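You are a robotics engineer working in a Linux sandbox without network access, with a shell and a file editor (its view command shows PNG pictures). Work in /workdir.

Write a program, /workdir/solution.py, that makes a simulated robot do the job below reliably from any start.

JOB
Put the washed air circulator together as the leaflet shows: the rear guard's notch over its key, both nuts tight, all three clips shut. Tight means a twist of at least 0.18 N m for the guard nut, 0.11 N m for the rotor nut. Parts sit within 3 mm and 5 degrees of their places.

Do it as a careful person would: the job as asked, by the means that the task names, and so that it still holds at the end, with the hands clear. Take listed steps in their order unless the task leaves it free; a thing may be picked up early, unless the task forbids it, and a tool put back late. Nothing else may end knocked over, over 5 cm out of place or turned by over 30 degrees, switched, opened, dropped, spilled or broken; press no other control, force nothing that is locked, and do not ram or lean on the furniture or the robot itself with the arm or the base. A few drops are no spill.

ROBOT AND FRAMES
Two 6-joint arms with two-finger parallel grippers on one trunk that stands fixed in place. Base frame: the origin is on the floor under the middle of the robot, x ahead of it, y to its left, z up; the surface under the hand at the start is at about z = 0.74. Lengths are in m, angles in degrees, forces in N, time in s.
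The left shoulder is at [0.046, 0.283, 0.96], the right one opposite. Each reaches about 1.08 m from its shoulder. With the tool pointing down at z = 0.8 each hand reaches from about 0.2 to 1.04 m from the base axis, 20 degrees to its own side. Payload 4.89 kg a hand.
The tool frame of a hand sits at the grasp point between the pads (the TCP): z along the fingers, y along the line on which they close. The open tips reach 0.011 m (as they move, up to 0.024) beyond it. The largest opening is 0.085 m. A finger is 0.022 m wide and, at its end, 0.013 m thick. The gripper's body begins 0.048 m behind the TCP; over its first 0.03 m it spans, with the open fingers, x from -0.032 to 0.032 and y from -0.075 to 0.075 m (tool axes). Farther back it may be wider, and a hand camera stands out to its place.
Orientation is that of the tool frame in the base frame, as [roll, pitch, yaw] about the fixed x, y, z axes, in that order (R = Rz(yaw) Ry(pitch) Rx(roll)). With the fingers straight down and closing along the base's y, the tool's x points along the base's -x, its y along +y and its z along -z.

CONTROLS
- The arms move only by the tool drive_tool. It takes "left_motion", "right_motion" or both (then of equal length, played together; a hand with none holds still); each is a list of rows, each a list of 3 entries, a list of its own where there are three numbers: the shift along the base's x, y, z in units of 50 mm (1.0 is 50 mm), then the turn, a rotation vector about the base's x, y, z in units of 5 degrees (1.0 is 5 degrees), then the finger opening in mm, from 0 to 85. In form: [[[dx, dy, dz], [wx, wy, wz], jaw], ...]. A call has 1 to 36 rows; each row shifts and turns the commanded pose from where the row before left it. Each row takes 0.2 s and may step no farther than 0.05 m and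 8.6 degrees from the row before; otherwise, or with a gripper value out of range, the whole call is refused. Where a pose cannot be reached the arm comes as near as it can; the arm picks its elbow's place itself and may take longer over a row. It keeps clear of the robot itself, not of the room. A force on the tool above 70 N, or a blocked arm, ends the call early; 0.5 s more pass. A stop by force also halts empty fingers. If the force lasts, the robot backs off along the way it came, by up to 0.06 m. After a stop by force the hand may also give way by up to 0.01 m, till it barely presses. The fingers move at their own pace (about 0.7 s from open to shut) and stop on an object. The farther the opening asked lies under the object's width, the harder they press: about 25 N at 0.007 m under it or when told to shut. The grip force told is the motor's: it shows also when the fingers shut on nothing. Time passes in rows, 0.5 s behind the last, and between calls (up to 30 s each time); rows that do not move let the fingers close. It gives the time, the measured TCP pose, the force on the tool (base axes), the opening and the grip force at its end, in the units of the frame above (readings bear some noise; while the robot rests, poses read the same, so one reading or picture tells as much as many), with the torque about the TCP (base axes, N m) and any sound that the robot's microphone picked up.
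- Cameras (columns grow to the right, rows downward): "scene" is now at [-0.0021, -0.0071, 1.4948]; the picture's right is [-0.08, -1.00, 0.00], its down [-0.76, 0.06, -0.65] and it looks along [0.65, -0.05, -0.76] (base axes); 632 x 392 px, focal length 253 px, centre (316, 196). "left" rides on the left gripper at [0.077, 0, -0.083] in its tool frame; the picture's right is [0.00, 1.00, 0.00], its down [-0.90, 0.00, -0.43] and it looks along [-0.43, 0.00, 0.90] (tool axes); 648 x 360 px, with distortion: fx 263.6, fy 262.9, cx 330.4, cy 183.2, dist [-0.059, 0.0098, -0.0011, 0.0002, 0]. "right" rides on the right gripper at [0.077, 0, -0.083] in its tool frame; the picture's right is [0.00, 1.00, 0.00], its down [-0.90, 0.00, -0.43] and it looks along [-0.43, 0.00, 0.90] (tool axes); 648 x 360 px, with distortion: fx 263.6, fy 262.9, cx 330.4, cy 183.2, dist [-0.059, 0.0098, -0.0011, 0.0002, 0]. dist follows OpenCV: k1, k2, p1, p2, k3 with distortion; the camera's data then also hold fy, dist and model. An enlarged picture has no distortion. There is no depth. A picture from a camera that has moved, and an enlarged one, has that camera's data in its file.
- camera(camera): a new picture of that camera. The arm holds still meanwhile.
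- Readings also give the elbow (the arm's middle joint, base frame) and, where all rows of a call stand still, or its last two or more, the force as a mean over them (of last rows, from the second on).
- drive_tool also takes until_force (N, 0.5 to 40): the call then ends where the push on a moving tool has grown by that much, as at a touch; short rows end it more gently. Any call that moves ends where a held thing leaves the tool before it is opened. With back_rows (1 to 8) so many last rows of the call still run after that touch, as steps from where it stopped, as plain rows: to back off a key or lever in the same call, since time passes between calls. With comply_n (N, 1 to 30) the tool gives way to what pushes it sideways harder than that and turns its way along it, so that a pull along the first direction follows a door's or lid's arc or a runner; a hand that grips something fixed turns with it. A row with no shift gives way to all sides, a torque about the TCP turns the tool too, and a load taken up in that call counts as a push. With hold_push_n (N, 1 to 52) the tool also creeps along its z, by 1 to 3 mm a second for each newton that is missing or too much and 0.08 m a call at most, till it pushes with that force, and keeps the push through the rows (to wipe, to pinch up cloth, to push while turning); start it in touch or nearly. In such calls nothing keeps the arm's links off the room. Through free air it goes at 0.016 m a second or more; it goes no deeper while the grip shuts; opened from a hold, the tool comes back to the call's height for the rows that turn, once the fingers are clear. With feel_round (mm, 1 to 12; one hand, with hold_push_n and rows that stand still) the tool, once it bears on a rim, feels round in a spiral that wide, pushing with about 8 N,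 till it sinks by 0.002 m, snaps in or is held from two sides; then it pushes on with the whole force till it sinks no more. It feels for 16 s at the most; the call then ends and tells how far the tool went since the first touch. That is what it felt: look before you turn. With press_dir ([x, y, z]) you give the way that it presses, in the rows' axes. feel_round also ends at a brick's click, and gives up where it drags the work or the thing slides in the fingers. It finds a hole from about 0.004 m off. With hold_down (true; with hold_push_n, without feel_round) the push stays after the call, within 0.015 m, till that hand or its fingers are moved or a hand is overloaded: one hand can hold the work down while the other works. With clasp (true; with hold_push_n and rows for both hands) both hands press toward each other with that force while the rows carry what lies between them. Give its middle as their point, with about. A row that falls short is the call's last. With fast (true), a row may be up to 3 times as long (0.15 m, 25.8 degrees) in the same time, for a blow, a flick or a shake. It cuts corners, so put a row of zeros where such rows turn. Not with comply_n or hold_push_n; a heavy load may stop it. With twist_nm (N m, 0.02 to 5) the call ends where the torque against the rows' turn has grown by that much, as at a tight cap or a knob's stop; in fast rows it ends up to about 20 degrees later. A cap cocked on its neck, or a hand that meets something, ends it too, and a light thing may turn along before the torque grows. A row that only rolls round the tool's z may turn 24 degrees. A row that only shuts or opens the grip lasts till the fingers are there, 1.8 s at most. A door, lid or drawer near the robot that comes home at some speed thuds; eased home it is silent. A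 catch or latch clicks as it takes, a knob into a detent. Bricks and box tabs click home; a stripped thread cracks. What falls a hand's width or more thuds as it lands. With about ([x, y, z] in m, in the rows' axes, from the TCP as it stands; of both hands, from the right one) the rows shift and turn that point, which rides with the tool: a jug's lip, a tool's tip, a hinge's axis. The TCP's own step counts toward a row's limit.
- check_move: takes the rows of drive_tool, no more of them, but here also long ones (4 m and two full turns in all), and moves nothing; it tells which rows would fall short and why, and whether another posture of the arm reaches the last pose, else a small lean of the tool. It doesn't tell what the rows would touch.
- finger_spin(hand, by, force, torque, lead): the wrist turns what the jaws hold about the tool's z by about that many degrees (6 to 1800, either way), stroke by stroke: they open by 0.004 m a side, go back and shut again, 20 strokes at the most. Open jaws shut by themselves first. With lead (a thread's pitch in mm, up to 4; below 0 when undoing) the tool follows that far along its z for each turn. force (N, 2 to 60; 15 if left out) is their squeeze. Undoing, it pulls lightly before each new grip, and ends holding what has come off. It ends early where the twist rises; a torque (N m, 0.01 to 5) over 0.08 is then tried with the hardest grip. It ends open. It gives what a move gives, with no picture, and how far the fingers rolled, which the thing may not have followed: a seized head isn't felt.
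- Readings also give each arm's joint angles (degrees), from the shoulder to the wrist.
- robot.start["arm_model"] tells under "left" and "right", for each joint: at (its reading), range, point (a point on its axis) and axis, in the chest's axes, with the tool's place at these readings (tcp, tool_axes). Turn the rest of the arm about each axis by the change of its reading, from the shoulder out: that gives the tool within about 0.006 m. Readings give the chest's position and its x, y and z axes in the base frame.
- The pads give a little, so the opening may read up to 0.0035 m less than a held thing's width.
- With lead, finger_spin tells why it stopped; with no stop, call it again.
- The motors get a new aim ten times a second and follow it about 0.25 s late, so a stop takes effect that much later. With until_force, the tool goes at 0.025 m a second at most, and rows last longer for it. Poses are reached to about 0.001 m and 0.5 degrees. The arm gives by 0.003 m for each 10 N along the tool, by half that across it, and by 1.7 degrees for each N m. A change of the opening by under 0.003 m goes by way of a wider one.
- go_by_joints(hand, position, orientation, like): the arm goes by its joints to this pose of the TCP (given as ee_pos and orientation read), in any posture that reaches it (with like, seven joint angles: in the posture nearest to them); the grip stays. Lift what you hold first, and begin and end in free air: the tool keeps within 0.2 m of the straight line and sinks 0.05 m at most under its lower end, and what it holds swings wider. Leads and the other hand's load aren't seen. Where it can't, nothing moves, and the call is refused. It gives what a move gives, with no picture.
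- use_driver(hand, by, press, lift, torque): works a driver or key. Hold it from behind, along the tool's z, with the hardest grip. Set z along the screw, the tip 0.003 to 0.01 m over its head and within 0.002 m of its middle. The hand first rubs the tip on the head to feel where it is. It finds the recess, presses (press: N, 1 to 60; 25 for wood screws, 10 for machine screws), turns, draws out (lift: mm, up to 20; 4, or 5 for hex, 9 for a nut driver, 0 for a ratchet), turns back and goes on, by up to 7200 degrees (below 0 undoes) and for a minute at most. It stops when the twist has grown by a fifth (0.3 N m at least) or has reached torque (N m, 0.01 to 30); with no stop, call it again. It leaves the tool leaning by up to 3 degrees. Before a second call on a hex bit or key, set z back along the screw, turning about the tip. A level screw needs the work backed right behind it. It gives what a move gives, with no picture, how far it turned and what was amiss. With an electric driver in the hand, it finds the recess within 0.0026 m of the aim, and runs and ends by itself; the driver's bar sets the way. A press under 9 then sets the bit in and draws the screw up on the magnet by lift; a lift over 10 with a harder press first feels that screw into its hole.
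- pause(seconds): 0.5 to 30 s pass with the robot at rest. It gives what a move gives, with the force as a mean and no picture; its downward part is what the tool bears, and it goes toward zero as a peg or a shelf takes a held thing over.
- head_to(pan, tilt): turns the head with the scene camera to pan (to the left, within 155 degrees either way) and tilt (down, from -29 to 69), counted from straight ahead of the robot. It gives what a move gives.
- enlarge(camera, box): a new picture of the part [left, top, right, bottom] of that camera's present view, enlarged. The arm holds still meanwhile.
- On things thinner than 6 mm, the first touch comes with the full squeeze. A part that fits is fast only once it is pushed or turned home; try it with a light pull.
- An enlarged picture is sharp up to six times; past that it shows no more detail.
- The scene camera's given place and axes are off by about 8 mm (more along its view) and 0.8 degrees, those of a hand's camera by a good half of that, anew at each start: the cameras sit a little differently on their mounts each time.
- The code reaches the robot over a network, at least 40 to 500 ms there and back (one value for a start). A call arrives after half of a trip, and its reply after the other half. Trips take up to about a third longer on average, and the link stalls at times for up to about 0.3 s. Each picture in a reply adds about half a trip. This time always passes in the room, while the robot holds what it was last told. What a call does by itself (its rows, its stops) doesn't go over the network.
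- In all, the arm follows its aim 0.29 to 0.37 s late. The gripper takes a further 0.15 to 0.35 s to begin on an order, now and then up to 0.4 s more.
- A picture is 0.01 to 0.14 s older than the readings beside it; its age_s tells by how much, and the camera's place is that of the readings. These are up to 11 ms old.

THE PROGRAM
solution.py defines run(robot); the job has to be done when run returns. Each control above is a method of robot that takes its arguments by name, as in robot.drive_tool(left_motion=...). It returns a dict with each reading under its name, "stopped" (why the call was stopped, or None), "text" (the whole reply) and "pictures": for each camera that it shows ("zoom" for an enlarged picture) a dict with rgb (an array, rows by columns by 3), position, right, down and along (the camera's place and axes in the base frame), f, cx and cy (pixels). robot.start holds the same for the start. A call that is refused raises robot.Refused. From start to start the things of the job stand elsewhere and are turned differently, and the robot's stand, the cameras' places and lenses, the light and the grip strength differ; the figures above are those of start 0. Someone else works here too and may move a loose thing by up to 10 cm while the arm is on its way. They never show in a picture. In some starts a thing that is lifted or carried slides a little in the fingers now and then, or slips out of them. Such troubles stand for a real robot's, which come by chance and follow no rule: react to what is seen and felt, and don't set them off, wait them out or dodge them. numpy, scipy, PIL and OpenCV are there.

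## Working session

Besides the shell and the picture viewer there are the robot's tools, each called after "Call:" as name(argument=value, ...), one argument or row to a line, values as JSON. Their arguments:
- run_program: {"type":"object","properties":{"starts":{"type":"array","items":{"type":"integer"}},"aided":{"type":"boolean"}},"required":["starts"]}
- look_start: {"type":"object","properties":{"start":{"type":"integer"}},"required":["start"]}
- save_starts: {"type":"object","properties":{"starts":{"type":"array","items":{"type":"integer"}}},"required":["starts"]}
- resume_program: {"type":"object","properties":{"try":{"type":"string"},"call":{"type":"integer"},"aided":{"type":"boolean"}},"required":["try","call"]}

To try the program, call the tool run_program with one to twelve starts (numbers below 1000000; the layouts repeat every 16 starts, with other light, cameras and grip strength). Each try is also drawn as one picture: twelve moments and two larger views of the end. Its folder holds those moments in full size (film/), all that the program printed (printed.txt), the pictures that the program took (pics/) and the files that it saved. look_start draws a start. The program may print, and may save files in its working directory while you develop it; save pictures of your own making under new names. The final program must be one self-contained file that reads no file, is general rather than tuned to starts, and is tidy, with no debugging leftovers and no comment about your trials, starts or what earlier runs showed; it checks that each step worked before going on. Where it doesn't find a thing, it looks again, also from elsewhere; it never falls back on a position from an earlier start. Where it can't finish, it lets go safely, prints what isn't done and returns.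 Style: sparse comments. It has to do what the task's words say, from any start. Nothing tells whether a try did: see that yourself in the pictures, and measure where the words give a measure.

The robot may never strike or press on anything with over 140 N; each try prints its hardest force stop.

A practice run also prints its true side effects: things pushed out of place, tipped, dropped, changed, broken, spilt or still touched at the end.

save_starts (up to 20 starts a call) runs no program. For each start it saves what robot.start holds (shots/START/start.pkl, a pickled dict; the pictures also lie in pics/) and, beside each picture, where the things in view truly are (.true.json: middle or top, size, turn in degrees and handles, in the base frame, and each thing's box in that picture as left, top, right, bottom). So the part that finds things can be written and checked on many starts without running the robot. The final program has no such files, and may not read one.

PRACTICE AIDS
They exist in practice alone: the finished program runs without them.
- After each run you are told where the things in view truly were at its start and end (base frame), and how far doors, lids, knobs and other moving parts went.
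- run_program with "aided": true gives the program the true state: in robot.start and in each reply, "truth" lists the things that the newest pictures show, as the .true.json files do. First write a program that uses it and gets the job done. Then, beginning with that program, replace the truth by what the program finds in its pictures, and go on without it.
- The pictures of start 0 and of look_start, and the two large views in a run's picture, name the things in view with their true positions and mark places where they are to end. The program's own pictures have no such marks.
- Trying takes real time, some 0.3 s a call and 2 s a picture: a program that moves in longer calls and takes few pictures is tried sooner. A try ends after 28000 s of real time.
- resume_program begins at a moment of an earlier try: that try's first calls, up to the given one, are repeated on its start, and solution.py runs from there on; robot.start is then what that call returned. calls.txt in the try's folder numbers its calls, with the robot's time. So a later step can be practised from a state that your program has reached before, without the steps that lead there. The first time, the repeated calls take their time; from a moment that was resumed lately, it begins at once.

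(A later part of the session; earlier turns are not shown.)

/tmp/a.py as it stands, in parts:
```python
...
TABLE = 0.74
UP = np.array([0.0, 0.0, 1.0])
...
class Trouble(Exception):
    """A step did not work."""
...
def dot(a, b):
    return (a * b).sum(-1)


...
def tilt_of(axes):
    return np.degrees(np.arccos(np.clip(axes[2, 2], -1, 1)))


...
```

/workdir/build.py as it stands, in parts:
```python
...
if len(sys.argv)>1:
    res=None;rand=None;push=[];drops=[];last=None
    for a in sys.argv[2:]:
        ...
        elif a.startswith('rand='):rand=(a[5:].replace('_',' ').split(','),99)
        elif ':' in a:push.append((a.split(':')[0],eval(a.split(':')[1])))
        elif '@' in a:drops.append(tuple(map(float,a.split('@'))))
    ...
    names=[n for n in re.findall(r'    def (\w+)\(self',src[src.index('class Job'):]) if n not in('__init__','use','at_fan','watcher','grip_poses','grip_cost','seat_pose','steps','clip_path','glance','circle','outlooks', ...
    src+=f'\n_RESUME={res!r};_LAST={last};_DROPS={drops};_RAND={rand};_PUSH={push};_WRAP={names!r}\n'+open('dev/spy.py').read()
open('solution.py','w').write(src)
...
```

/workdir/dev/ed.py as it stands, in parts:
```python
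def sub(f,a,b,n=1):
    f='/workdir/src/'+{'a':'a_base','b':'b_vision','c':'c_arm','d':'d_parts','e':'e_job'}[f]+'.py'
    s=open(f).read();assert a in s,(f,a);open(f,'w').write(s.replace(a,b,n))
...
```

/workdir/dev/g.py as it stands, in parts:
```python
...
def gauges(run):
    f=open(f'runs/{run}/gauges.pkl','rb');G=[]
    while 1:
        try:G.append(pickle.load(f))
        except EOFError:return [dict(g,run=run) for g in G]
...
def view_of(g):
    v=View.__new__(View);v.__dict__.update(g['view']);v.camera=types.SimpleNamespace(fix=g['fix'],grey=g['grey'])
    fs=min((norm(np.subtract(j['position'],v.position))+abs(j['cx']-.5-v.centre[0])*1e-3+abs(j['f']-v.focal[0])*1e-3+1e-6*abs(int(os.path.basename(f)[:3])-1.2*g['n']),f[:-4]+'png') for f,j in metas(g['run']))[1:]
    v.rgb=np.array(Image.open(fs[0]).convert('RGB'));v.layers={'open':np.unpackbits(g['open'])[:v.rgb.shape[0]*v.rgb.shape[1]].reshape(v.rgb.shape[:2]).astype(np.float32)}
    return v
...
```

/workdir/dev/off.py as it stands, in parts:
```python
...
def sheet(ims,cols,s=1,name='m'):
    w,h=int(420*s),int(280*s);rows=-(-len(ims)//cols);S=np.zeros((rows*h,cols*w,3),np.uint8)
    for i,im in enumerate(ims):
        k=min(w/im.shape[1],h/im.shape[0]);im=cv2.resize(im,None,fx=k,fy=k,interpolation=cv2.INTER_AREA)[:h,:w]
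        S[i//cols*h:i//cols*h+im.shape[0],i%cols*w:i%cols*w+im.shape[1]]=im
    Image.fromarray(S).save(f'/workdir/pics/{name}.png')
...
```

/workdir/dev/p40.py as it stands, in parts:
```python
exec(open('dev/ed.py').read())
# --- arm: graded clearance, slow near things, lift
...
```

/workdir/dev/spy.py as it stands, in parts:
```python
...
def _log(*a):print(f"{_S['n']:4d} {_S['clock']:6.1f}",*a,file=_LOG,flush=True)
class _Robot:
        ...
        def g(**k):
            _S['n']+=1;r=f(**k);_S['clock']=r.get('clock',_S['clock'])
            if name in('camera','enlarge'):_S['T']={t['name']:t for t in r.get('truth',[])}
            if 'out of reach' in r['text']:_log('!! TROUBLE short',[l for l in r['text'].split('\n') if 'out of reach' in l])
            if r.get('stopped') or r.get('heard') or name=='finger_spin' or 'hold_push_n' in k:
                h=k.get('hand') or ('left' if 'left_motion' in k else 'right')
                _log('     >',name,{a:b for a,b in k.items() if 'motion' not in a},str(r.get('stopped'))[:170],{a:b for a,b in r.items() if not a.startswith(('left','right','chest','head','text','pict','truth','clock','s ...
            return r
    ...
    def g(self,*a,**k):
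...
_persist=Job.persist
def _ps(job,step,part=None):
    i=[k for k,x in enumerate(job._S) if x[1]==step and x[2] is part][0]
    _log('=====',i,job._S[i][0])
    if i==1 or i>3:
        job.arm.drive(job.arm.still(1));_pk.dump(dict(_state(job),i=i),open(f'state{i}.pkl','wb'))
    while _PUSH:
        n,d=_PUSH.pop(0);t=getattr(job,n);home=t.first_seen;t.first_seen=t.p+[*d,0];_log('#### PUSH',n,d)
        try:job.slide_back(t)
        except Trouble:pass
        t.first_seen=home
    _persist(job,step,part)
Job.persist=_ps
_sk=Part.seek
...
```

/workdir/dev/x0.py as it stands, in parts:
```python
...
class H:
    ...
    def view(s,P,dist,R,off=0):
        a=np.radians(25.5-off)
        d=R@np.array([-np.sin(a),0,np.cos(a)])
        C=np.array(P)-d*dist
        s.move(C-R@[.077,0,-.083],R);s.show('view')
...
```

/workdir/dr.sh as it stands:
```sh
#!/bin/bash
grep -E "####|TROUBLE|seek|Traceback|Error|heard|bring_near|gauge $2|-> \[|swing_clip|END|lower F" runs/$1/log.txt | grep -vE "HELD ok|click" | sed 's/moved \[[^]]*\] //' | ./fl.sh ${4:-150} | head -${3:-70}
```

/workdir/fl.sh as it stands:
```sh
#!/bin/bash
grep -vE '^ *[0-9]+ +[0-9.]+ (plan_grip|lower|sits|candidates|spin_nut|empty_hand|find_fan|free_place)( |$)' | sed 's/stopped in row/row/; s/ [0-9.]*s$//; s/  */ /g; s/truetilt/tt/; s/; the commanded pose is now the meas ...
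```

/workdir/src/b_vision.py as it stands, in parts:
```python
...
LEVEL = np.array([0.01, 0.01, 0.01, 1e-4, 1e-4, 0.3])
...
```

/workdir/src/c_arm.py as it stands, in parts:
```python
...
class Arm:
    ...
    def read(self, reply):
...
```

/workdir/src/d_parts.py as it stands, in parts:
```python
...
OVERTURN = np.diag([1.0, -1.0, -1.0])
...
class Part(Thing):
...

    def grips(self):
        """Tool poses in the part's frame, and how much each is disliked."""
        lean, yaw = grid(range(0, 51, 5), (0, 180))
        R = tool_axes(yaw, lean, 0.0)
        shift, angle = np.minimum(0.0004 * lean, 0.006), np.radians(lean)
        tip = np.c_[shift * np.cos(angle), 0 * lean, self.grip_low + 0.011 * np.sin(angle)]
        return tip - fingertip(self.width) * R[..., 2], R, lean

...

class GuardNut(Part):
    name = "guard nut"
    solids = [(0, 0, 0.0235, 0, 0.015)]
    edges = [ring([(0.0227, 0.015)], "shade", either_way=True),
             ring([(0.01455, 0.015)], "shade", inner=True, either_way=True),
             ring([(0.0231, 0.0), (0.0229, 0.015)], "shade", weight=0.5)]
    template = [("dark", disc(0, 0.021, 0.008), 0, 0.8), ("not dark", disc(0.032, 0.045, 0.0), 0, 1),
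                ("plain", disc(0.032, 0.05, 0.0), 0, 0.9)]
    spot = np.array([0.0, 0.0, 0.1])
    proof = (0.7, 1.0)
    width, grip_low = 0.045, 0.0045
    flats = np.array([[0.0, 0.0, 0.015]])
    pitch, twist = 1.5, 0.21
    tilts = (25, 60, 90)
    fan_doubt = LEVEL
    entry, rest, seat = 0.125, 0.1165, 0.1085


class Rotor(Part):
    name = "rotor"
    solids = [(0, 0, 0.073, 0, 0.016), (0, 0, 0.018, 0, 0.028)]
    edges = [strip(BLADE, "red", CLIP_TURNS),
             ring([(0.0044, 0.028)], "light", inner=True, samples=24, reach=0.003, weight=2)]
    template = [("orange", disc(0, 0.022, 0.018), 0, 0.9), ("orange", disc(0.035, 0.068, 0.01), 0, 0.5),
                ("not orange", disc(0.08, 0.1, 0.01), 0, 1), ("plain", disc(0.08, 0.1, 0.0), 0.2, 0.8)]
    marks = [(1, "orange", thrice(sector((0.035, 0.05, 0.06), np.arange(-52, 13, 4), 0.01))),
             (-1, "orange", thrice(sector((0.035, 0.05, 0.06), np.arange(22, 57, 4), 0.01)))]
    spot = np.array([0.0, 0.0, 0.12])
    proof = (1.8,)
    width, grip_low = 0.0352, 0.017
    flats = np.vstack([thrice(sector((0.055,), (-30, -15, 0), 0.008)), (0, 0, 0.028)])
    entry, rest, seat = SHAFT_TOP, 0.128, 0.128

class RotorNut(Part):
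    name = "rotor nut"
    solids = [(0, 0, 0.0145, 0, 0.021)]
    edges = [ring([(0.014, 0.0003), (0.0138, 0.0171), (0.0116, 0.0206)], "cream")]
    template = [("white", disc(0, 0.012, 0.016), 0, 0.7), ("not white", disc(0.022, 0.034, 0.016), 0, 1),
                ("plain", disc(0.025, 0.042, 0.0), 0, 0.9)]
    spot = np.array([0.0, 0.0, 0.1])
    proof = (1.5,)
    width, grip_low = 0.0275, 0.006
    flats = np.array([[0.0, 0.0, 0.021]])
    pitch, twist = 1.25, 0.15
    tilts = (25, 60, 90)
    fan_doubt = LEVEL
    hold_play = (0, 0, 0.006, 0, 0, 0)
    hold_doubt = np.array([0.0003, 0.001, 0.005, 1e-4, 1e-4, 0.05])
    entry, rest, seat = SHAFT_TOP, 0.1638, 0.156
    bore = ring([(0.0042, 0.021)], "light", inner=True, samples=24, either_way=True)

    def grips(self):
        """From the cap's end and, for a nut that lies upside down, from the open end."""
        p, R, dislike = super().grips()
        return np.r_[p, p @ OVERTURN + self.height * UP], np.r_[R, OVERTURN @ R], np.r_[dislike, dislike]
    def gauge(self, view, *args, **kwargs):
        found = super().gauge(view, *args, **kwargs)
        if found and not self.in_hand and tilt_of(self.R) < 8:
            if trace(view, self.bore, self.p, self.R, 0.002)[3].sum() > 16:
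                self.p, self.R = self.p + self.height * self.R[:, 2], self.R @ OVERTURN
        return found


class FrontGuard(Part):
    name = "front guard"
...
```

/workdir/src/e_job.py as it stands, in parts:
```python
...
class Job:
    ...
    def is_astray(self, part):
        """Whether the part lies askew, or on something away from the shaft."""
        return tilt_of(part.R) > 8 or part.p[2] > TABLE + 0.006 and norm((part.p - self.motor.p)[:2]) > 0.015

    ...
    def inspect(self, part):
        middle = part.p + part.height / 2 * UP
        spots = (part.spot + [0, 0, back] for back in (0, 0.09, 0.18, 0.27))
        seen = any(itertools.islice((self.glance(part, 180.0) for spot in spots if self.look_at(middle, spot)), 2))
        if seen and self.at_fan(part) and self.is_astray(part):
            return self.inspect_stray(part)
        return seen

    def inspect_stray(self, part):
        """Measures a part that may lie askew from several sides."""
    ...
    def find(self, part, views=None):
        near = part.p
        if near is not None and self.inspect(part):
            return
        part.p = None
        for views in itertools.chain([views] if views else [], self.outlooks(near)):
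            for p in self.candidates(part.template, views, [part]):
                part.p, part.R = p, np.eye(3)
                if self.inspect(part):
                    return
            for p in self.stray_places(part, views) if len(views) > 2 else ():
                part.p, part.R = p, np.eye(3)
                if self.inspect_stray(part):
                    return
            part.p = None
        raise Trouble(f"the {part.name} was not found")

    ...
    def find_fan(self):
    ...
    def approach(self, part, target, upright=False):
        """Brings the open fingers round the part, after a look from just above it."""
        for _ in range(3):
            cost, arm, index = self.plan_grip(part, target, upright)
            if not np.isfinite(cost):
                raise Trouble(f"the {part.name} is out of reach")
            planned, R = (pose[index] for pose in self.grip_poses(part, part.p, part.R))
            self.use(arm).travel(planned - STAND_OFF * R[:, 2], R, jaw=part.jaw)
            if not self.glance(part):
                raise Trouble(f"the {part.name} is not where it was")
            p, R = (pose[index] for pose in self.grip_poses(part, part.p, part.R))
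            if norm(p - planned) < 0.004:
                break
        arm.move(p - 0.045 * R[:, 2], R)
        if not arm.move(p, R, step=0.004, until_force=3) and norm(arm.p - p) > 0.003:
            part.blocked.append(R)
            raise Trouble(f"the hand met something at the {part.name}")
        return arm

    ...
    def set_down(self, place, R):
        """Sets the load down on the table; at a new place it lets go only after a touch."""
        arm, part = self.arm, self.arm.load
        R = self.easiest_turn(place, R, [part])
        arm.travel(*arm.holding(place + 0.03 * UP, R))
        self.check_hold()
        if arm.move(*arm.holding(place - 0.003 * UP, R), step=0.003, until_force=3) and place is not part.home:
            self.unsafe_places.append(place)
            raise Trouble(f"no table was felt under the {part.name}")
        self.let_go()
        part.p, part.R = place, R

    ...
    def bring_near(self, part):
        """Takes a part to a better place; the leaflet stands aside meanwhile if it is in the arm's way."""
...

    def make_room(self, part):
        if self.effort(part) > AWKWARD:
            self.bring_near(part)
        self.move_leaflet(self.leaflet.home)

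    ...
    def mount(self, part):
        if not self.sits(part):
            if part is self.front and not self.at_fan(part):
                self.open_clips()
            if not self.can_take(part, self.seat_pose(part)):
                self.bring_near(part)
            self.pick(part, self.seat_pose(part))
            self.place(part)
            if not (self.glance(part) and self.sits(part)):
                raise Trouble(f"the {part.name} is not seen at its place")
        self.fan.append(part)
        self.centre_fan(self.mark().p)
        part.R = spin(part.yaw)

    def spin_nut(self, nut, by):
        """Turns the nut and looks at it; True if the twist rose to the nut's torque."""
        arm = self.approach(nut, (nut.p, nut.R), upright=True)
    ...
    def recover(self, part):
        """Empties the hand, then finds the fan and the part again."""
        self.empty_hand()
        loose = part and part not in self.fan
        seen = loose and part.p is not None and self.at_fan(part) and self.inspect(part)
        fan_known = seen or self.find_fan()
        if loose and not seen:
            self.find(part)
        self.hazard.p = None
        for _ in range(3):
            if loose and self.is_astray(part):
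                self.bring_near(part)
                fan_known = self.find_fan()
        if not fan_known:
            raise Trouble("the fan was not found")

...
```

```bash
cd /workdir; ./dr.sh 057_start137 "guard nut" 90 170;  ./dr.sh 057_start130 "guard nut" 90 170
```

```text
 16 22.0 -> [761.5 172.3 0. ]
 38 77.4 -> [739.2 -78. 0. ]
 38 77.4 -> [ 955.6 -134.8 0. ]
 38 77.4 -> [754. 520. 0.]
 38 77.4 -> [932. 200. 0.]
 38 77.4 -> [868. 336. 0.]
 43 102.6 gauge guard nut ok [66 91 70] p [928.6 196.8 0. ] tilt 0.0 | err [-0.4 -1.2 -0.5] tt 0
 61 151.8 #### DROP 76 142
 62 157.5 !! TROUBLE the left arm was stopped: row 17 (left hand): the held thing left the tool
 83 196.1 -> [726. 490. 0.] [576.2 575.5 0. ]
 110 256.2 gauge guard nut ok [80 90 75] p [929.1 196.6 0. ] tilt 0.0 | err [ 0.1 -1.4 -0.5] tt 0
 115 264.7 #### DROP 21 34
 119 277.7 !! TROUBLE dropped on purpose
 124 284.3 gauge guard nut FAIL [29 26 4] p [760.7 174.5 116.5] tilt 0.0 | err [-17.3 -25.5 -8. ] tt 90
 126 286.8 gauge guard nut FAIL [20 41 5] p [760.7 174.5 116.5] tilt 0.0 | err [-17.3 -25.5 -8. ] tt 90
 130 291.4 gauge guard nut FAIL [25 30 4] p [760.7 174.5 116.5] tilt 0.0 | err [-17.3 -25.5 -8. ] tt 90
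 132 293.9 gauge guard nut FAIL [25 40 4] p [760.7 174.5 116.5] tilt 0.0 | err [-17.3 -25.5 -8. ] tt 90
 134 296.3 -> [1156. 485. 0.] [1116.4 457.3 0. ] [1012.3 297.3 0. ]
 136 303.6 gauge guard nut FAIL [0 0 0] p [1156. 485. 0.] tilt 0.0 | err [ 378. 285. -124.5] tt 90
 138 306.1 gauge guard nut FAIL [0 0 0] p [1156. 485. 0.] tilt 0.0 | err [ 378. 285. -124.5] tt 90
 140 308.6 gauge guard nut FAIL [0 0 0] p [1116.4 457.3 0. ] tilt 0.0 | err [ 338.4 257.3 -124.5] tt 90
 142 311.9 gauge guard nut FAIL [0 0 0] p [1116.4 457.3 0. ] tilt 0.0 | err [ 338.4 257.3 -124.5] tt 90
 144 315.1 gauge guard nut FAIL [19 20 13] p [1012.3 297.3 0. ] tilt 0.0 | err [ 234.3 97.3 -124.5] tt 90
 146 317.5 gauge guard nut FAIL [16 18 8] p [1012.3 297.3 0. ] tilt 0.0 | err [ 234.3 97.3 -124.5] tt 90
 156 338.7 -> [719.5 240.2 0. ] [1073.3 412. 0. ] [688.8 209.6 0. ]
 159 349.3 gauge guard nut FAIL [11 15 0] p [719.5 240.2 0. ] tilt 0.0 | err [ -58.5 40.2 -124.5] tt 90
 161 354.9 gauge guard nut FAIL [12 16 4] p [719.5 240.2 0. ] tilt 0.0 | err [ -58.5 40.2 -124.5] tt 90
 163 360.9 gauge guard nut FAIL [9 5 9] p [1073.3 412. 0. ] tilt 0.0 | err [ 295.3 212. -124.5] tt 90
 165 363.2 gauge guard nut FAIL [ 6 11 8] p [1073.3 412. 0. ] tilt 0.0 | err [ 295.3 212. -124.5] tt 90
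 167 370.9 gauge guard nut FAIL [11 19 0] p [688.8 209.6 0. ] tilt 0.0 | err [ -89.2 9.6 -124.5] tt 90
 169 375.4 gauge guard nut FAIL [ 2 16 1] p [688.8 209.6 0. ] tilt 0.0 | err [ -89.2 9.6 -124.5] tt 90
 169 375.4 -> [774. 194.9 120. ] [769.1 194.7 168. ] [765. 174.1 60. ]
 180 402.0 seek guard nut 5 True [774. 194.9 120. ] -> [785.2 202. 132. ] tilt 89.6 [-90. -43.7 0.8] | err [ 0.4 -1.3 0. ] tt 90
 180 402.0 bring_near guard nut
 196 459.0 gauge guard nut ok [58 87 76] p [785.5 201.8 133. ] tilt 89.6 | err [ 0.8 -1.5 1. ] tt 90
 203 479.4 !! TROUBLE the left arm was stopped: row 2 (left hand): the held thing left the tool
 210 493.4 gauge guard nut ok [73 91 73] p [676.7 398.1 0. ] tilt 0.0 | err [-1.3 -1.9 0.5] tt 180
 212 496.8 gauge guard nut ok [61 90 70] p [677. 398.1 0. ] tilt 0.0 | err [-1. -1.9 0.5] tt 180
 231 546.8 gauge guard nut ok [79 76 81] p [759.1 174.3 111.2] tilt 0.8 | err [-2. -1.7 2.7] tt 180
 232 553.0 END
 16 20.8 -> [776. 58. 0.]
 38 76.0 -> [ 756.4 -233.3 0. ]
 38 76.0 -> [ 972.3 -208.2 0. ]
 38 76.0 -> [762.7 397.3 0. ]
 38 76.0 -> [960. 172. 0.]
 38 76.0 -> [903.2 -84. 0. ]
 43 100.0 gauge guard nut ok [83 80 83] p [955.6 167.6 0. ] tilt 0.0 | err [-1.4 1.6 -0.5] tt 0
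 61 137.3 #### DROP 149 294
 64 149.5 > {} None {'heard': 'thud'} z 0.9791 gap 0.032 F [-0.6, 0.6, 0.2]
 66 152.1 !! TROUBLE dropped on purpose
 87 217.3 -> [847.3 -80.7 0. ] [1019.5 -303.2 0. ] [1120.1 -310.7 0. ]
 109 278.5 -> [844. -80. 0.] [1307.1 495.8 0. ] [ 657.5 -284.5 0. ]
 124 329.9 -> [844. -79. 12.] [1413. -216.5 72. ] [1164.2 -202.6 144. ]
 135 359.6 seek rear guard 5 True [844. -79. 12.] -> [844.8 -78.4 6.4] tilt 8.8 [-14.5 -5.1 98.8] | err [-0.2 1. -1.2] tt 9 dyaw 0.5
 135 359.6 bring_near rear guard
 204 521.8 gauge guard nut ok [88 98 95] p [955.5 167.7 0. ] tilt 0.0 | err [-1.5 1.7 -0.5] tt 0
 209 530.0 #### DROP 68 67
 213 539.0 !! TROUBLE dropped on purpose
 220 555.7 gauge guard nut FAIL [19 0 13] p [807.3 120.4 0. ] tilt 0.0 | err [ 6.3 43.4 -117.5] tt 154
 222 564.2 gauge guard nut FAIL [19 0 11] p [807.3 120.4 0. ] tilt 0.0 | err [ 6.3 43.4 -117.5] tt 154
 224 567.0 -> [742.9 131. 0. ] [781.5 142.2 0. ] [1026.6 298.2 0. ]
 226 572.0 gauge guard nut FAIL [18 12 0] p [742.9 131. 0. ] tilt 0.0 | err [ -58.1 54. -117.5] tt 154
 228 576.4 gauge guard nut FAIL [ 5 13 4] p [742.9 131. 0. ] tilt 0.0 | err [ -58.1 54. -117.5] tt 154
 230 580.9 gauge guard nut FAIL [18 18 0] p [781.5 142.2 0. ] tilt 0.0 | err [ -19.5 65.2 -117.5] tt 154
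 232 586.4 gauge guard nut FAIL [ 2 13 2] p [781.5 142.2 0. ] tilt 0.0 | err [ -19.5 65.2 -117.5] tt 154
 234 591.1 gauge guard nut FAIL [19 27 13] p [1026.6 298.2 0. ] tilt 0.0 | err [ 225.6 221.2 -117.5] tt 154
 236 593.6 gauge guard nut FAIL [15 20 11] p [1026.6 298.2 0. ] tilt 0.0 | err [ 225.6 221.2 -117.5] tt 154
 246 614.3 -> [737.4 126.2 0. ] [779. 142. 0.] [1030.4 297.4 0. ]
 248 622.7 gauge guard nut FAIL [ 1 13 1] p [737.4 126.2 0. ] tilt 0.0 | err [ -63.6 49.2 -117.5] tt 154
 250 630.8 gauge guard nut FAIL [0 0 0] p [737.4 126.2 0. ] tilt 0.0 | err [ -63.6 49.2 -117.5] tt 154
 252 636.5 gauge guard nut FAIL [ 8 26 0] p [779. 142. 0.] tilt 0.0 | err [ -22. 65. -117.5] tt 154
 254 642.2 gauge guard nut FAIL [ 1 13 1] p [779. 142. 0.] tilt 0.0 | err [ -22. 65. -117.5] tt 154
 256 646.8 gauge guard nut FAIL [19 25 15] p [1030.4 297.4 0. ] tilt 0.0 | err [ 229.4 220.4 -117.5] tt 154
 258 648.9 gauge guard nut FAIL [15 19 8] p [1030.4 297.4 0. ] tilt 0.0 | err [ 229.4 220.4 -117.5] tt 154
 258 648.9 -> [791.7 79.8 132. ] [807.4 63.7 84. ] [746.6 137.4 0. ]
 269 675.1 seek guard nut 5 True [791.7 79.8 132. ] -> [797.2 75.4 118.3] tilt 25.2 [30.7 29.6 90.5] | err [-1.5 0.7 0.1] tt 154
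 269 675.1 bring_near guard nut
 285 731.4 gauge guard nut ok [76 86 66] p [796.7 75. 119.3] tilt 25.2 | err [-2. 0.2 1.1] tt 154
 297 756.3 gauge guard nut ok [66 86 66] p [678.4 279.3 0. ] tilt 0.0 | err [-1.6 0.3 0.5] tt 180
 301 768.1 gauge guard nut ok [70 83 76] p [678.4 279.4 0. ] tilt 0.0 | err [-1.6 0.4 0.5] tt 180
 320 817.4 gauge guard nut ok [76 84 79] p [777.1 57.2 112.8] tilt 0.8 | err [-2.9 1.3 4.3] tt 180
 321 823.6 END
```

```bash
cd /workdir; cat dev/g.py dev/off.py; ls runs/057_start137/pics | head -80 | tr '\n' ' '
```

```text
exec(open('dev/off.py').read())
CLS={c.name:c for c in (Motor,RearGuard,GuardNut,Rotor,RotorNut,FrontGuard)}
NM={'motor':'circulator motor','rear guard':'rear wire guard','front guard':'front wire guard'}
def gauges(run):
    f=open(f'runs/{run}/gauges.pkl','rb');G=[]
    while 1:
        try:G.append(pickle.load(f))
        except EOFError:return [dict(g,run=run) for g in G]
import json,functools
@functools.cache
def metas(run):return [(f,json.load(open(f))) for f in sorted(glob.glob(f'runs/{run}/pics/*.json')) if 'true' not in f]
def view_of(g):
    v=View.__new__(View);v.__dict__.update(g['view']);v.camera=types.SimpleNamespace(fix=g['fix'],grey=g['grey'])
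    fs=min((norm(np.subtract(j['position'],v.position))+abs(j['cx']-.5-v.centre[0])*1e-3+abs(j['f']-v.focal[0])*1e-3+1e-6*abs(int(os.path.basename(f)[:3])-1.2*g['n']),f[:-4]+'png') for f,j in metas(g['run']))[1:]
    v.rgb=np.array(Image.open(fs[0]).convert('RGB'));v.layers={'open':np.unpackbits(g['open'])[:v.rgb.shape[0]*v.rgb.shape[1]].reshape(v.rgb.shape[:2]).astype(np.float32)}
    return v
def regauge(g):
    t=CLS[g['name']]();t.p,t.R=g['p0'],g['R0'];v=view_of(g);ok=t.gauge(v,*g['a'],**g['k']);return t,v,ok
def pic(g,t=None,v=None):
    v=v or view_of(g);im=draw(v,CLS[g['name']].edges,*((t.p,t.R) if t else (g['p'],g['R'])))
    im[v.layer('open')<.5]=im[v.layer('open')<.5]*.7+[0,0,70]
    cv2.putText(im,f"{g['run'][4:]} {g['n']} {g['ok']}",(3,14),0,.5,(255,255,0),1);return im
if __name__=='__main__' and len(sys.argv)>1:
    ims=[]
    for a in sys.argv[1:]:
        run,ns=a.split(':');G={g['n']:g for g in gauges(run)}
        ims+=[pic(G[int(n)]) for n in ns.split(',')]
    sheet(ims,2 if len(ims)<=6 else 3,s=1.4 if len(ims)<=4 else 1)
"""offline helpers"""
import pickle,sys,glob,os,types,json,functools,time,numpy as np
from PIL import Image
src='\n\n'.join(open(f).read() for f in sorted(glob.glob('/workdir/src/[a-z]_*.py')))
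exec(src,globals())
np.set_printoptions(precision=1,suppress=True,linewidth=200)
def load(run,i):
    D=pickle.load(open(f'/workdir/runs/{run}/state{i}.pkl','rb'))
    class Rb: Refused=KeyError
    r=Rb();r.start=dict(pickle.load(open(sorted(glob.glob('/workdir/shots/*/start.pkl'))[0],'rb')),arm_model=D['model'])
    job=Job(r)
    for t,d in zip(job.room.things,D['things']):t.__dict__.update(d)
    job.fan=[job.room.things[i] for i in D['fan']];job.arm=job.arms[D['arm']]
    for a,d,j in zip(job.arms,D['cams'],D['jaws']):a.camera.__dict__.update(d);a.jaw=j
    return job
def draw(v,edges,p,R):
    im=v.rgb.copy()
    for e in edges:
        for u in silhouette(v,e,p,R)[1]:
            if np.isfinite(u).all() and abs(u).max()<5000:cv2.circle(im,tuple(int(round(x)) for x in u),1,(255,0,255),-1)
    return im
def sheet(ims,cols,s=1,name='m'):
    w,h=int(420*s),int(280*s);rows=-(-len(ims)//cols);S=np.zeros((rows*h,cols*w,3),np.uint8)
    for i,im in enumerate(ims):
        k=min(w/im.shape[1],h/im.shape[0]);im=cv2.resize(im,None,fx=k,fy=k,interpolation=cv2.INTER_AREA)[:h,:w]
        S[i//cols*h:i//cols*h+im.shape[0],i%cols*w:i%cols*w+im.shape[1]]=im
    Image.fromarray(S).save(f'/workdir/pics/{name}.png')
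STARTS=[int(os.path.basename(f)[:-4]) for f in glob.glob('/workdir/data/*.pkl') if os.path.basename(f)[:-4].isdigit()]
000_left.json 000_left.png 000_right.json 000_right.png 000_scene.json 000_scene.png 007_left.json 007_left.png 010_right.json 010_right.png 012_left.json 012_left.png 014_right.json 014_right.png 017_left.json 017_left.png 019_right.json 019_right.png 023_zoom.json 023_zoom.png 026_zoom.json 026_zoom.png 028_zoom.json 028_zoom.png 031_zoom.json 031_zoom.png 033_zoom.json 033_zoom.png 038_zoom.json 038_zoom.png 040_zoom.json 040_zoom.png 043_zoom.json 043_zoom.png 045_zoom.json 045_zoom.png 048_zoom.json 048_zoom.png 052_zoom.json 052_zoom.png 055_zoom.json 055_zoom.png 059_zoom.json 059_zoom.png 063_zoom.json 063_zoom.png 066_zoom.json 066_zoom.png 072_zoom.json 072_zoom.png 078_zoom.json 078_zoom.png 085_zoom.json 085_zoom.png 088_zoom.json 088_zoom.png 090_zoom.json 090_zoom.png 092_zoom.json 092_zoom.png 095_zoom.json 095_zoom.png 097_zoom.json 097_zoom.png 099_zoom.json 099_zoom.png 102_zoom.json 102_zoom.png 104_left.json 104_left.png 106_zoom.json 106_zoom.png 108_zoom.json 108_zoom.png 114_zoom.json 114_zoom.png 117_zoom.json 117_zoom.png 119_zoom.json 119_zoom.png 
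```

```bash
cd /workdir; cat > dev/t1.py <<'E'
import sys;sys.argv=sys.argv[:1]
exec(open('dev/g.py').read())
ims=[]
for run,ns in (('057_start137',(43,110,210,212)),('057_start130',(43,204,297,301)),('057_start135',(264,283,285,290))):
    G={g['n']:g for g in gauges(run)}
    for n in ns:
        v=view_of(G[n]);im=(np.clip((v.rgb/255.)**.6,0,1)*255).astype(np.uint8).copy()
        cv2.putText(im,f"{run[4:]} {n} {G[n]['T'].get('guard nut',{}).get('tilt')}",(3,24),0,.8,(255,255,0),2);ims.append(im)
sheet(ims,4,s=1.1)
E
python3 dev/t1.py
```

```text
(no output)
```

View /workdir/pics/m.png

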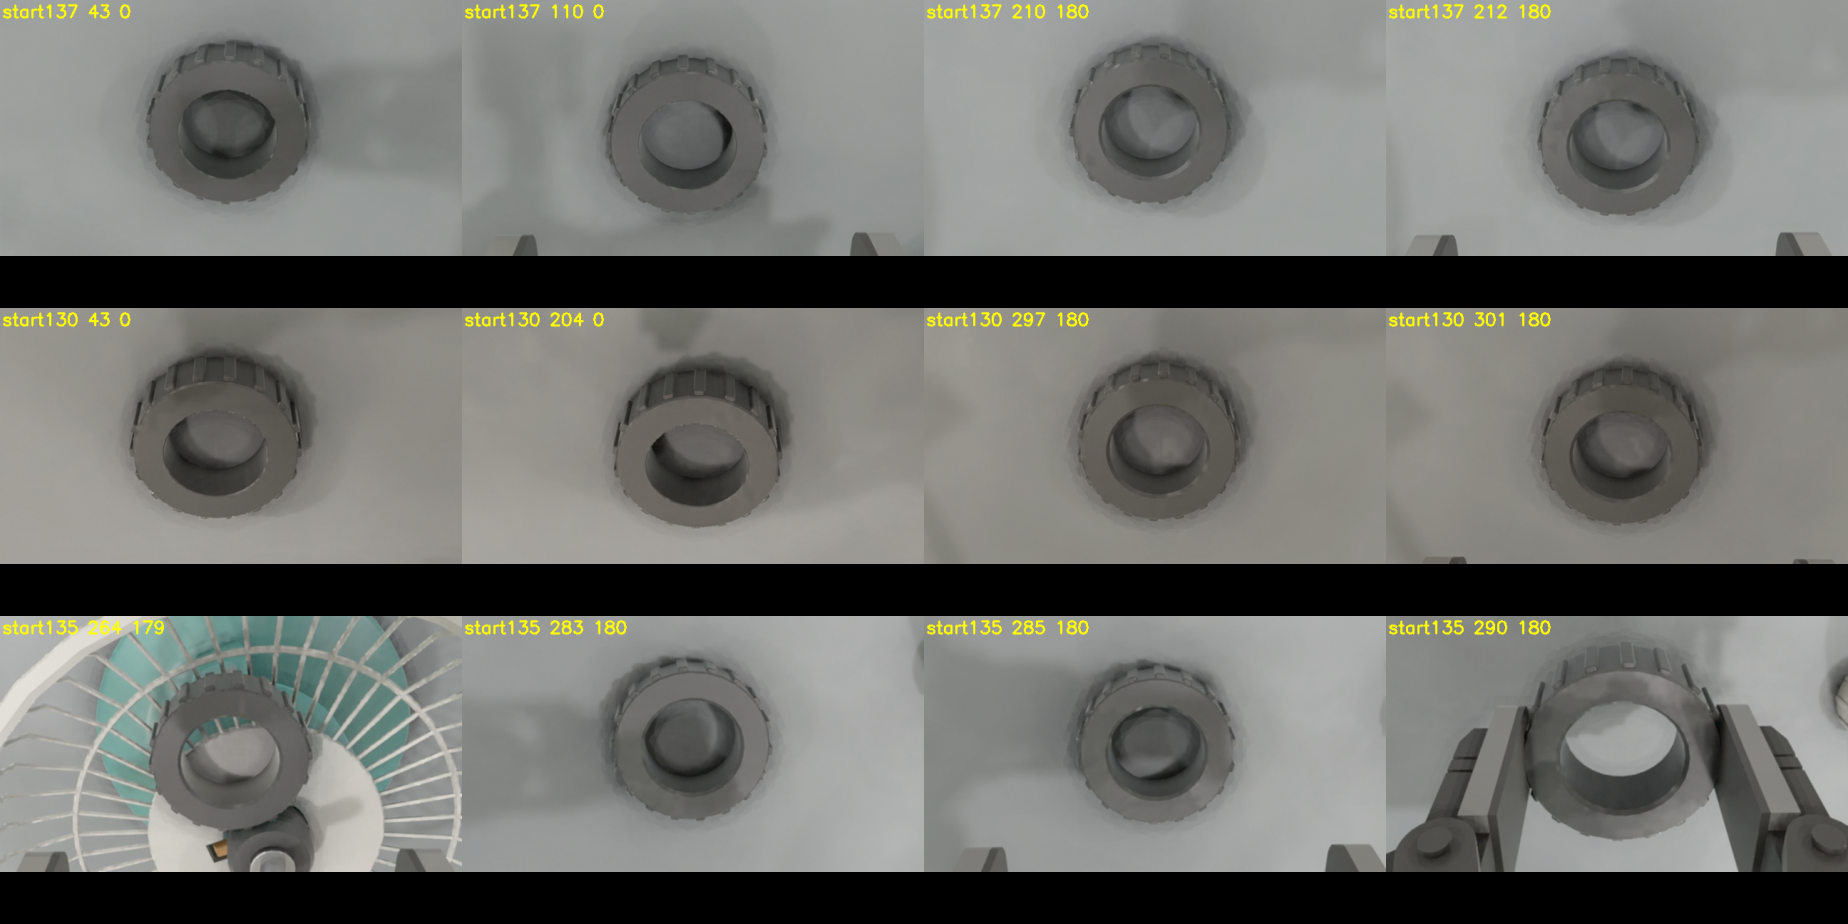

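```bash
cd /workdir; for d in runs/03[5-9]_* runs/044_*; do echo -n "$d "; awk '/===== 6/{f=1} /===== 7/{f=0} f' $d/log.txt | grep -E "until_force|feel_round|gauge guard nut  ok" | tail -4 | sed 's/.*gauge guard nut  ok.*p \[[^ ]* *[^ ]* *[^ ]* *\([0-9.]*\) *\] moved \(\[[^]]*\]\).*err \(\[[^]]*\]\).*/G \1 \2 \3/; s/.*feel_round.*/FEEL/; s/.*stopped in row \([0-9]*\).*/stop\1/' | tail -3 | tr '\n' '|'; echo; done
```

```text
runs/035_start56 FEEL|stop1|G  [-0.3 -0.2  0.9] [0.4 0.5 0.7]|
runs/035_start57 G  [0.5 0.2 0. ] [ 0.4  1.3 -0.5]|stop8|G  [-0.7 -0.1  0.4] [0.1 1.2 0.8]|
runs/035_start67 FEEL|stop1|G  [-0.7  0.4  0.5] [ 0.4 -0.1 -0.2]|
runs/035_start68 stop7|FEEL|G  [-2.8  0.4  1.6] [-0.3  0.3 -0.4]|
runs/035_start74 FEEL|stop2|G  [ 0.2 -0.2 -0.5] [ 0.1  0.7 -0.2]|
runs/035_start79 FEEL|stop2|G  [ 0.7 -0.1 -0.3] [-0.  -0.7  0.4]|
runs/036_start80 FEEL|stop2|G 116.1 [ 1.3  0.  -1.6] [ 1.4 -0.4 -0.4]|
runs/036_start81 G  [ 0.2 -0.   0. ] [ 1.  -0.5 -0.5]|stop8|G  [-0.7  0.2  1. ] [0.9 0.3 0.4]|
runs/036_start82 stop7|FEEL|G  [0.2 0.1 1.4] [-0.5 -1.2 -0.2]|
runs/036_start83 G  [-0.2 -0.2  0. ] [ 0.4  0.4 -0.5]|stop8|G  [-0.1  0.4  0. ] [1.  0.6 0. ]|
runs/036_start84 stop7|FEEL|G  [-0.9  0.8 -0.1] [ 0.6  0.9 -0.8]|
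runs/036_start85   78  174.9    gauge guard nut  ok [90 94 83] p [ 676.9 -174.    -0. ] moved [-0.4 -0.  -0. ] tilt 0.0 | err [ 0.9 -0.  -0.5] truetilt 0 0.1s|stop8|G 115.6 [-0.6 -0.4  0.7] [ 1.8 -0.4 -0.9]|
runs/036_start86 stop6|FEEL|G  [-1.  -0.2  1. ] [0.2 0.8 0.2]|
runs/036_start87 G  [ 0.3 -0.1  0. ] [-0.7 -0.3 -0.5]|stop8|G  [-0.4  0.2  0.5] [-1.5  0.   0.8]|
runs/037_start86 
runs/038_start86 
runs/039_start102 FEEL|stop2|G  [ 1.3  0.5 -0.8] [-0.   0.1 -0.3]|
runs/039_start88 FEEL|stop1|G  [-1.4  0.   1.7] [ 0.2 -0.1  0.6]|
runs/039_start89 stop7|FEEL|G  [-1.4 -0.1  1.9] [-0.3 -1.3  0.4]|
runs/039_start90 G 0. [-0.3  0.2  0. ] [-0.1  1.4 -0.5]|stop8|G  [-0.2 -0.  -1. ] [ 0.1  0.9 -0.4]|
runs/039_start91 G  [ 0.1 -0.1  0. ] [ 0.9  1.5 -0.5]|stop8|G  [-0.4 -0.   0.4] [0.2 1.4 1.2]|
runs/039_start92 FEEL|stop2|G  [ 0.2 -0.1  0. ] [-0.  -1.   0.3]|
runs/039_start93 G  [0.4 0.3 0. ] [ 1.   0.6 -0.5]|stop8|G 116.5 [-0.9  0.3  0.2] [0.4 0.9 0. ]|
runs/039_start94 G  [-0.3  0.1  0. ] [ 0.8  0.3 -0.5]|stop8|G 116.1 [-0.1 -0.2 -0.3] [ 0.7  0.5 -0.4]|
runs/039_start95 FEEL|stop2|G  [ 0.5 -0.  -0.7] [-0.4  1.1  0.6]|
runs/044_start112 stop7|FEEL|G 116. [-0.7  0.3  0.8] [ 0.1 -0.1 -0.5]|
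runs/044_start113 FEEL|stop2|G  [ 0.3  0.1 -0.2] [-1.6  0.7  0.7]|
runs/044_start114 FEEL|stop1|G  [-1.2  0.6  0.9] [-0.4  0.3 -0.4]|
runs/044_start115 G  [-0.9 -0.1  0. ] [-0.6 -0.  -0.5]|stop8|G  [-1.   0.2  1.6] [-1.1 -0.4  0.8]|
runs/044_start116 stop7|FEEL|G  [-1.4 -0.1  0.7] [ 0.5  0.  -0.5]|
runs/044_start117  202  457.7    gauge guard nut  ok [84 90 81] p [ 688.1 -151.3   -0. ] moved [-0.1  0.2 -0. ] tilt 0.0 | err [ 0.1  0.7 -0.5] truetilt 0 0.1s|stop8|G 115.8 [-0.7 -0.5 -0.2] [ 1.2  0.2 -0.7]|
runs/044_start118 stop7|FEEL|G  [-0.2 -0.2 -0. ] [ 0.1  0.2 -0.3]|
runs/044_start119 G  [ 0.6 -0.1  0. ] [ 1.2 -0.6 -0.5]|stop8|G  [-0.5 -0.  -0.1] [-0.5 -0.5  0.5]|awk: fatal: cannot open file `runs/038_start86/log.txt' for reading: No such file or directory
```

```bash
cd /workdir; cp -r src src_v5; cat dev/ed.py; cat > dev/e1.py <<'E'
exec(open('dev/ed.py').read())
sub('d','''class GuardNut(Part):
    name = "guard nut"''','''class Nut(Part):
    spot = np.array([0.0, 0.0, 0.1])
    tilts = (25, 60, 90)
    fan_doubt = LEVEL

    def grips(self):
        """From the top and, for a nut that lies upside down, from the underside."""
        p, R, dislike = super().grips()
        return np.r_[p, p @ OVERTURN + self.height * UP], np.r_[R, OVERTURN @ R], np.r_[dislike, dislike]

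    def overturn(self):
        self.p, self.R = self.p + self.height * self.R[:, 2], self.R @ OVERTURN


class GuardNut(Nut):
    """Its two faces look alike, but the thread takes only one way up."""
    name = "guard nut"''')
sub('d','''    spot = np.array([0.0, 0.0, 0.1])
    proof = (0.7, 1.0)''','''    proof = (0.7, 1.0)''')
sub('d','''    pitch, twist = 1.5, 0.21
    tilts = (25, 60, 90)
    fan_doubt = LEVEL
    entry, rest, seat = 0.125, 0.1165, 0.1085
''','''    pitch, twist = 1.5, 0.21
    entry, rest, seat = 0.125, 0.1165, 0.1085

    def gauge(self, view, *args, **kwargs):
        from_below = dot(view.position - self.p, self.R[:, 2]) < 0
        if from_below:
            self.overturn()
        found = super().gauge(view, *args, **kwargs)
        if from_below:
            self.overturn()
        return found

    def seek(self, views):
        axis = self.R[:, 2]
        found = super().seek(views)
        if dot(axis, self.R[:, 2]) < 0:
            self.overturn()
        return found
''')
sub('d','class RotorNut(Part):','class RotorNut(Nut):')
sub('d','''    spot = np.array([0.0, 0.0, 0.1])
    proof = (1.5,)''','''    proof = (1.5,)''')
sub('d','''    pitch, twist = 1.25, 0.15
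    tilts = (25, 60, 90)
    fan_doubt = LEVEL
''','''    pitch, twist = 1.25, 0.15
''')
sub('d','''    def grips(self):
        """From the cap's end and, for a nut that lies upside down, from the open end."""
        p, R, dislike = super().grips()
        return np.r_[p, p @ OVERTURN + self.height * UP], np.r_[R, OVERTURN @ R], np.r_[dislike, dislike]

''','')
sub('d','''                self.p, self.R = self.p + self.height * self.R[:, 2], self.R @ OVERTURN
        return found


class FrontGuard''','''                self.overturn()
        return found


class FrontGuard''')
sub('e','''        if near is not None and self.inspect(part):
            return''','''        if near is not None and (self.inspect(part) or tilt_of(part.R) > 8 and self.inspect_stray(part)):
            return''')
sub('e','place - 0.003 * UP, R), step=0.003','place - 0.005 * UP, R), step=0.003')
sub('e','''                raise Trouble(f"the {part.name} is not seen at its place")
''','''                raise Trouble(f"the {part.name} is not seen at its place")
        if part is self.guard_nut and part.p[2] - TABLE < part.rest - 0.0025:
            self.bring_near(part)
            part.overturn()
            self.set_upright(part)
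            raise Trouble("the guard nut slid over its thread and had to be turned over")
''')
sub('e','''    def make_room(self, part):''','''    def set_upright(self, part):
        for _ in range(3):
            if self.is_astray(part):
                self.bring_near(part)

    def make_room(self, part):''')
sub('e','''        for _ in range(3):
            if loose and self.is_astray(part):
                self.bring_near(part)
                fan_known = self.find_fan()
''','''        if loose and self.is_astray(part):
            self.set_upright(part)
            fan_known = self.find_fan()
''')
E
python3 dev/e1.py
python3 - <<'E'
s=open('/workdir/build.py').read()
s=s.replace("res=None;rand=None;","res=None;rand=None;flip=[];").replace("        elif ':' in a:","        elif a.startswith('flip='):flip=a[5:].split(',')\n        elif ':' in a:").replace("_PUSH={push};","_PUSH={push};_FLIP={flip};")
open('/workdir/build.py','w').write(s)
s=open('/workdir/dev/spy.py').read()
s=s.replace("    _persist(job,step,part)\n","""    if step==job.mount and part.name.replace(' ','_') in _FLIP:
        _log('#### FLIP',part.name);job.find(part);part.overturn()
        try:job.set_upright(part)
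        except Trouble:pass
    _persist(job,step,part)
""")
open('/workdir/dev/spy.py','w').write(s)
E
python3 build.py spy 11 flip=guard_nut,rotor_nut
```

```text
def sub(f,a,b,n=1):
    f='/workdir/src/'+{'a':'a_base','b':'b_vision','c':'c_arm','d':'d_parts','e':'e_job'}[f]+'.py'
    s=open(f).read();assert a in s,(f,a);open(f,'w').write(s.replace(a,b,n))
def between(f,a,b,new):
    f='/workdir/src/'+{'a':'a_base','b':'b_vision','c':'c_arm','d':'d_parts','e':'e_job'}[f]+'.py'
    s=open(f).read();i=s.index(a);j=s.index(b,i+1) if b else len(s);open(f,'w').write(s[:i]+new+s[j:])
```

Call:
run_program(
  starts=[144,147],
  aided=true,
)

```text
start 144: the program ran to its end; ended at 883 s after 321 calls; force stops 0; side effects: none; picture: runs/058_start144/film.png
truly, at the start (base frame, m): circulator motor middle [0.736, -0.174, 0.824], turned -160.0 degrees; rear wire guard middle [0.466, -0.124, 0.761], turned -14.0 degrees; rotor middle [0.948, 0.027, 0.754], turned 51.0 degrees; front wire guard middle [1.011, -0.184, 0.769], turned 89.0 degrees; guard nut middle [0.807, 0.096, 0.748], turned -70.0 degrees; rotor nut middle [0.786, 0.001, 0.751], turned 145.0 degrees; lower guard clip middle [0.437, -0.237, 0.777], turned to -0.0 degrees (shut 90.0, open 0.0); right guard clip middle [0.567, -0.104, 0.777], turned to -0.0 degrees (shut 90.0, open 0.0); leaflet middle [0.795, 0.26, 0.873], turned 0.0 degrees; left guard clip middle [0.386, -0.058, 0.777], turned to -0.0 degrees (shut 90.0, open 0.0)
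truly, at the end (base frame, m): circulator motor middle [0.736, -0.174, 0.824], turned -160.0 degrees; rear wire guard middle [0.738, -0.183, 0.866], turned -160.0 degrees; rotor middle [0.948, 0.027, 0.754], turned 51.0 degrees; front wire guard middle [1.011, -0.184, 0.769], turned 89.0 degrees; guard nut middle [0.567, -0.034, 0.763], turned 90.0 degrees; rotor nut middle [0.786, 0.001, 0.751], turned 145.0 degrees; right guard clip middle [0.666, -0.257, 0.882], turned to -0.0 degrees (shut 90.0, open 0.0)
truly, parts that move: lower guard clip turns from 90 (shut) to 0 (open) degrees: -0 at the start, -0 to -0 on the way, -0 at the end; right guard clip turns from 90 (shut) to 0 (open) degrees: -0 at the start, -0 to -0 on the way, -0 at the end; left guard clip turns from 90 (shut) to 0 (open) degrees: -0 at the start, -0 to -0 on the way, -0 at the end
Looking again, because the guard nut is out of reach.
Looking again, because the guard nut is out of reach.
Looking again, because the guard nut is out of reach.
Looking again, because the guard nut is out of reach.
Looking again, because the guard nut is out of reach.
Looking again, because the guard nut is out of reach.
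Looking again, because the guard nut is out of reach.
Looking again, because the guard nut is out of reach.
Stopped, because the guard nut is out of reach. Not done: guard nut on, guard nut tight, rotor on, rotor nut on, rotor nut tight.

start 147: the program ran to its end; ended at 986 s after 292 calls; force stops 0; side effects: none; picture: runs/058_start147/film.png
truly, at the start (base frame, m): circulator motor middle [0.687, 0.079, 0.824], turned 90.0 degrees; rear wire guard middle [0.757, 0.38, 0.761], turned 93.0 degrees; rotor middle [0.981, -0.214, 0.754], turned 169.0 degrees; front wire guard middle [0.711, -0.22, 0.769], turned -151.0 degrees; guard nut middle [0.998, 0.23, 0.748], turned -65.0 degrees; rotor nut middle [0.878, 0.025, 0.751], turned 46.0 degrees; left guard clip middle [0.718, 0.285, 0.777], turned to -0.0 degrees (shut 90.0, open 0.0); right guard clip middle [0.707, 0.471, 0.777], turned to -0.0 degrees (shut 90.0, open 0.0); lower guard clip middle [0.874, 0.387, 0.777], turned to -0.0 degrees (shut 90.0, open 0.0)
truly, at the end (base frame, m): circulator motor middle [0.686, 0.08, 0.824], turned 80.0 degrees; rear wire guard middle [0.678, 0.082, 0.866], turned 79.0 degrees; rotor middle [0.684, 0.076, 0.882], turned -170.0 degrees; front wire guard middle [0.711, -0.22, 0.769], turned -151.0 degrees; guard nut middle [0.686, 0.08, 0.856], turned -159.0 degrees; rotor nut middle [0.686, 0.08, 0.907], turned 63.0 degrees; right guard clip middle [0.652, 0.182, 0.882], turned to -0.0 degrees (shut 90.0, open 0.0)
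truly, parts that move: left guard clip turns from 90 (shut) to 0 (open) degrees: -0 at the start, -0 to -0 on the way, -0 at the end; right guard clip turns from 90 (shut) to 0 (open) degrees: -0 at the start, -0 to -0 on the way, -0 at the end; lower guard clip turns from 90 (shut) to 0 (open) degrees: -0 at the start, -0 to -0 on the way, -0 at the end
Looking again, because the rotor nut is not where it was.
The air circulator is assembled.
```

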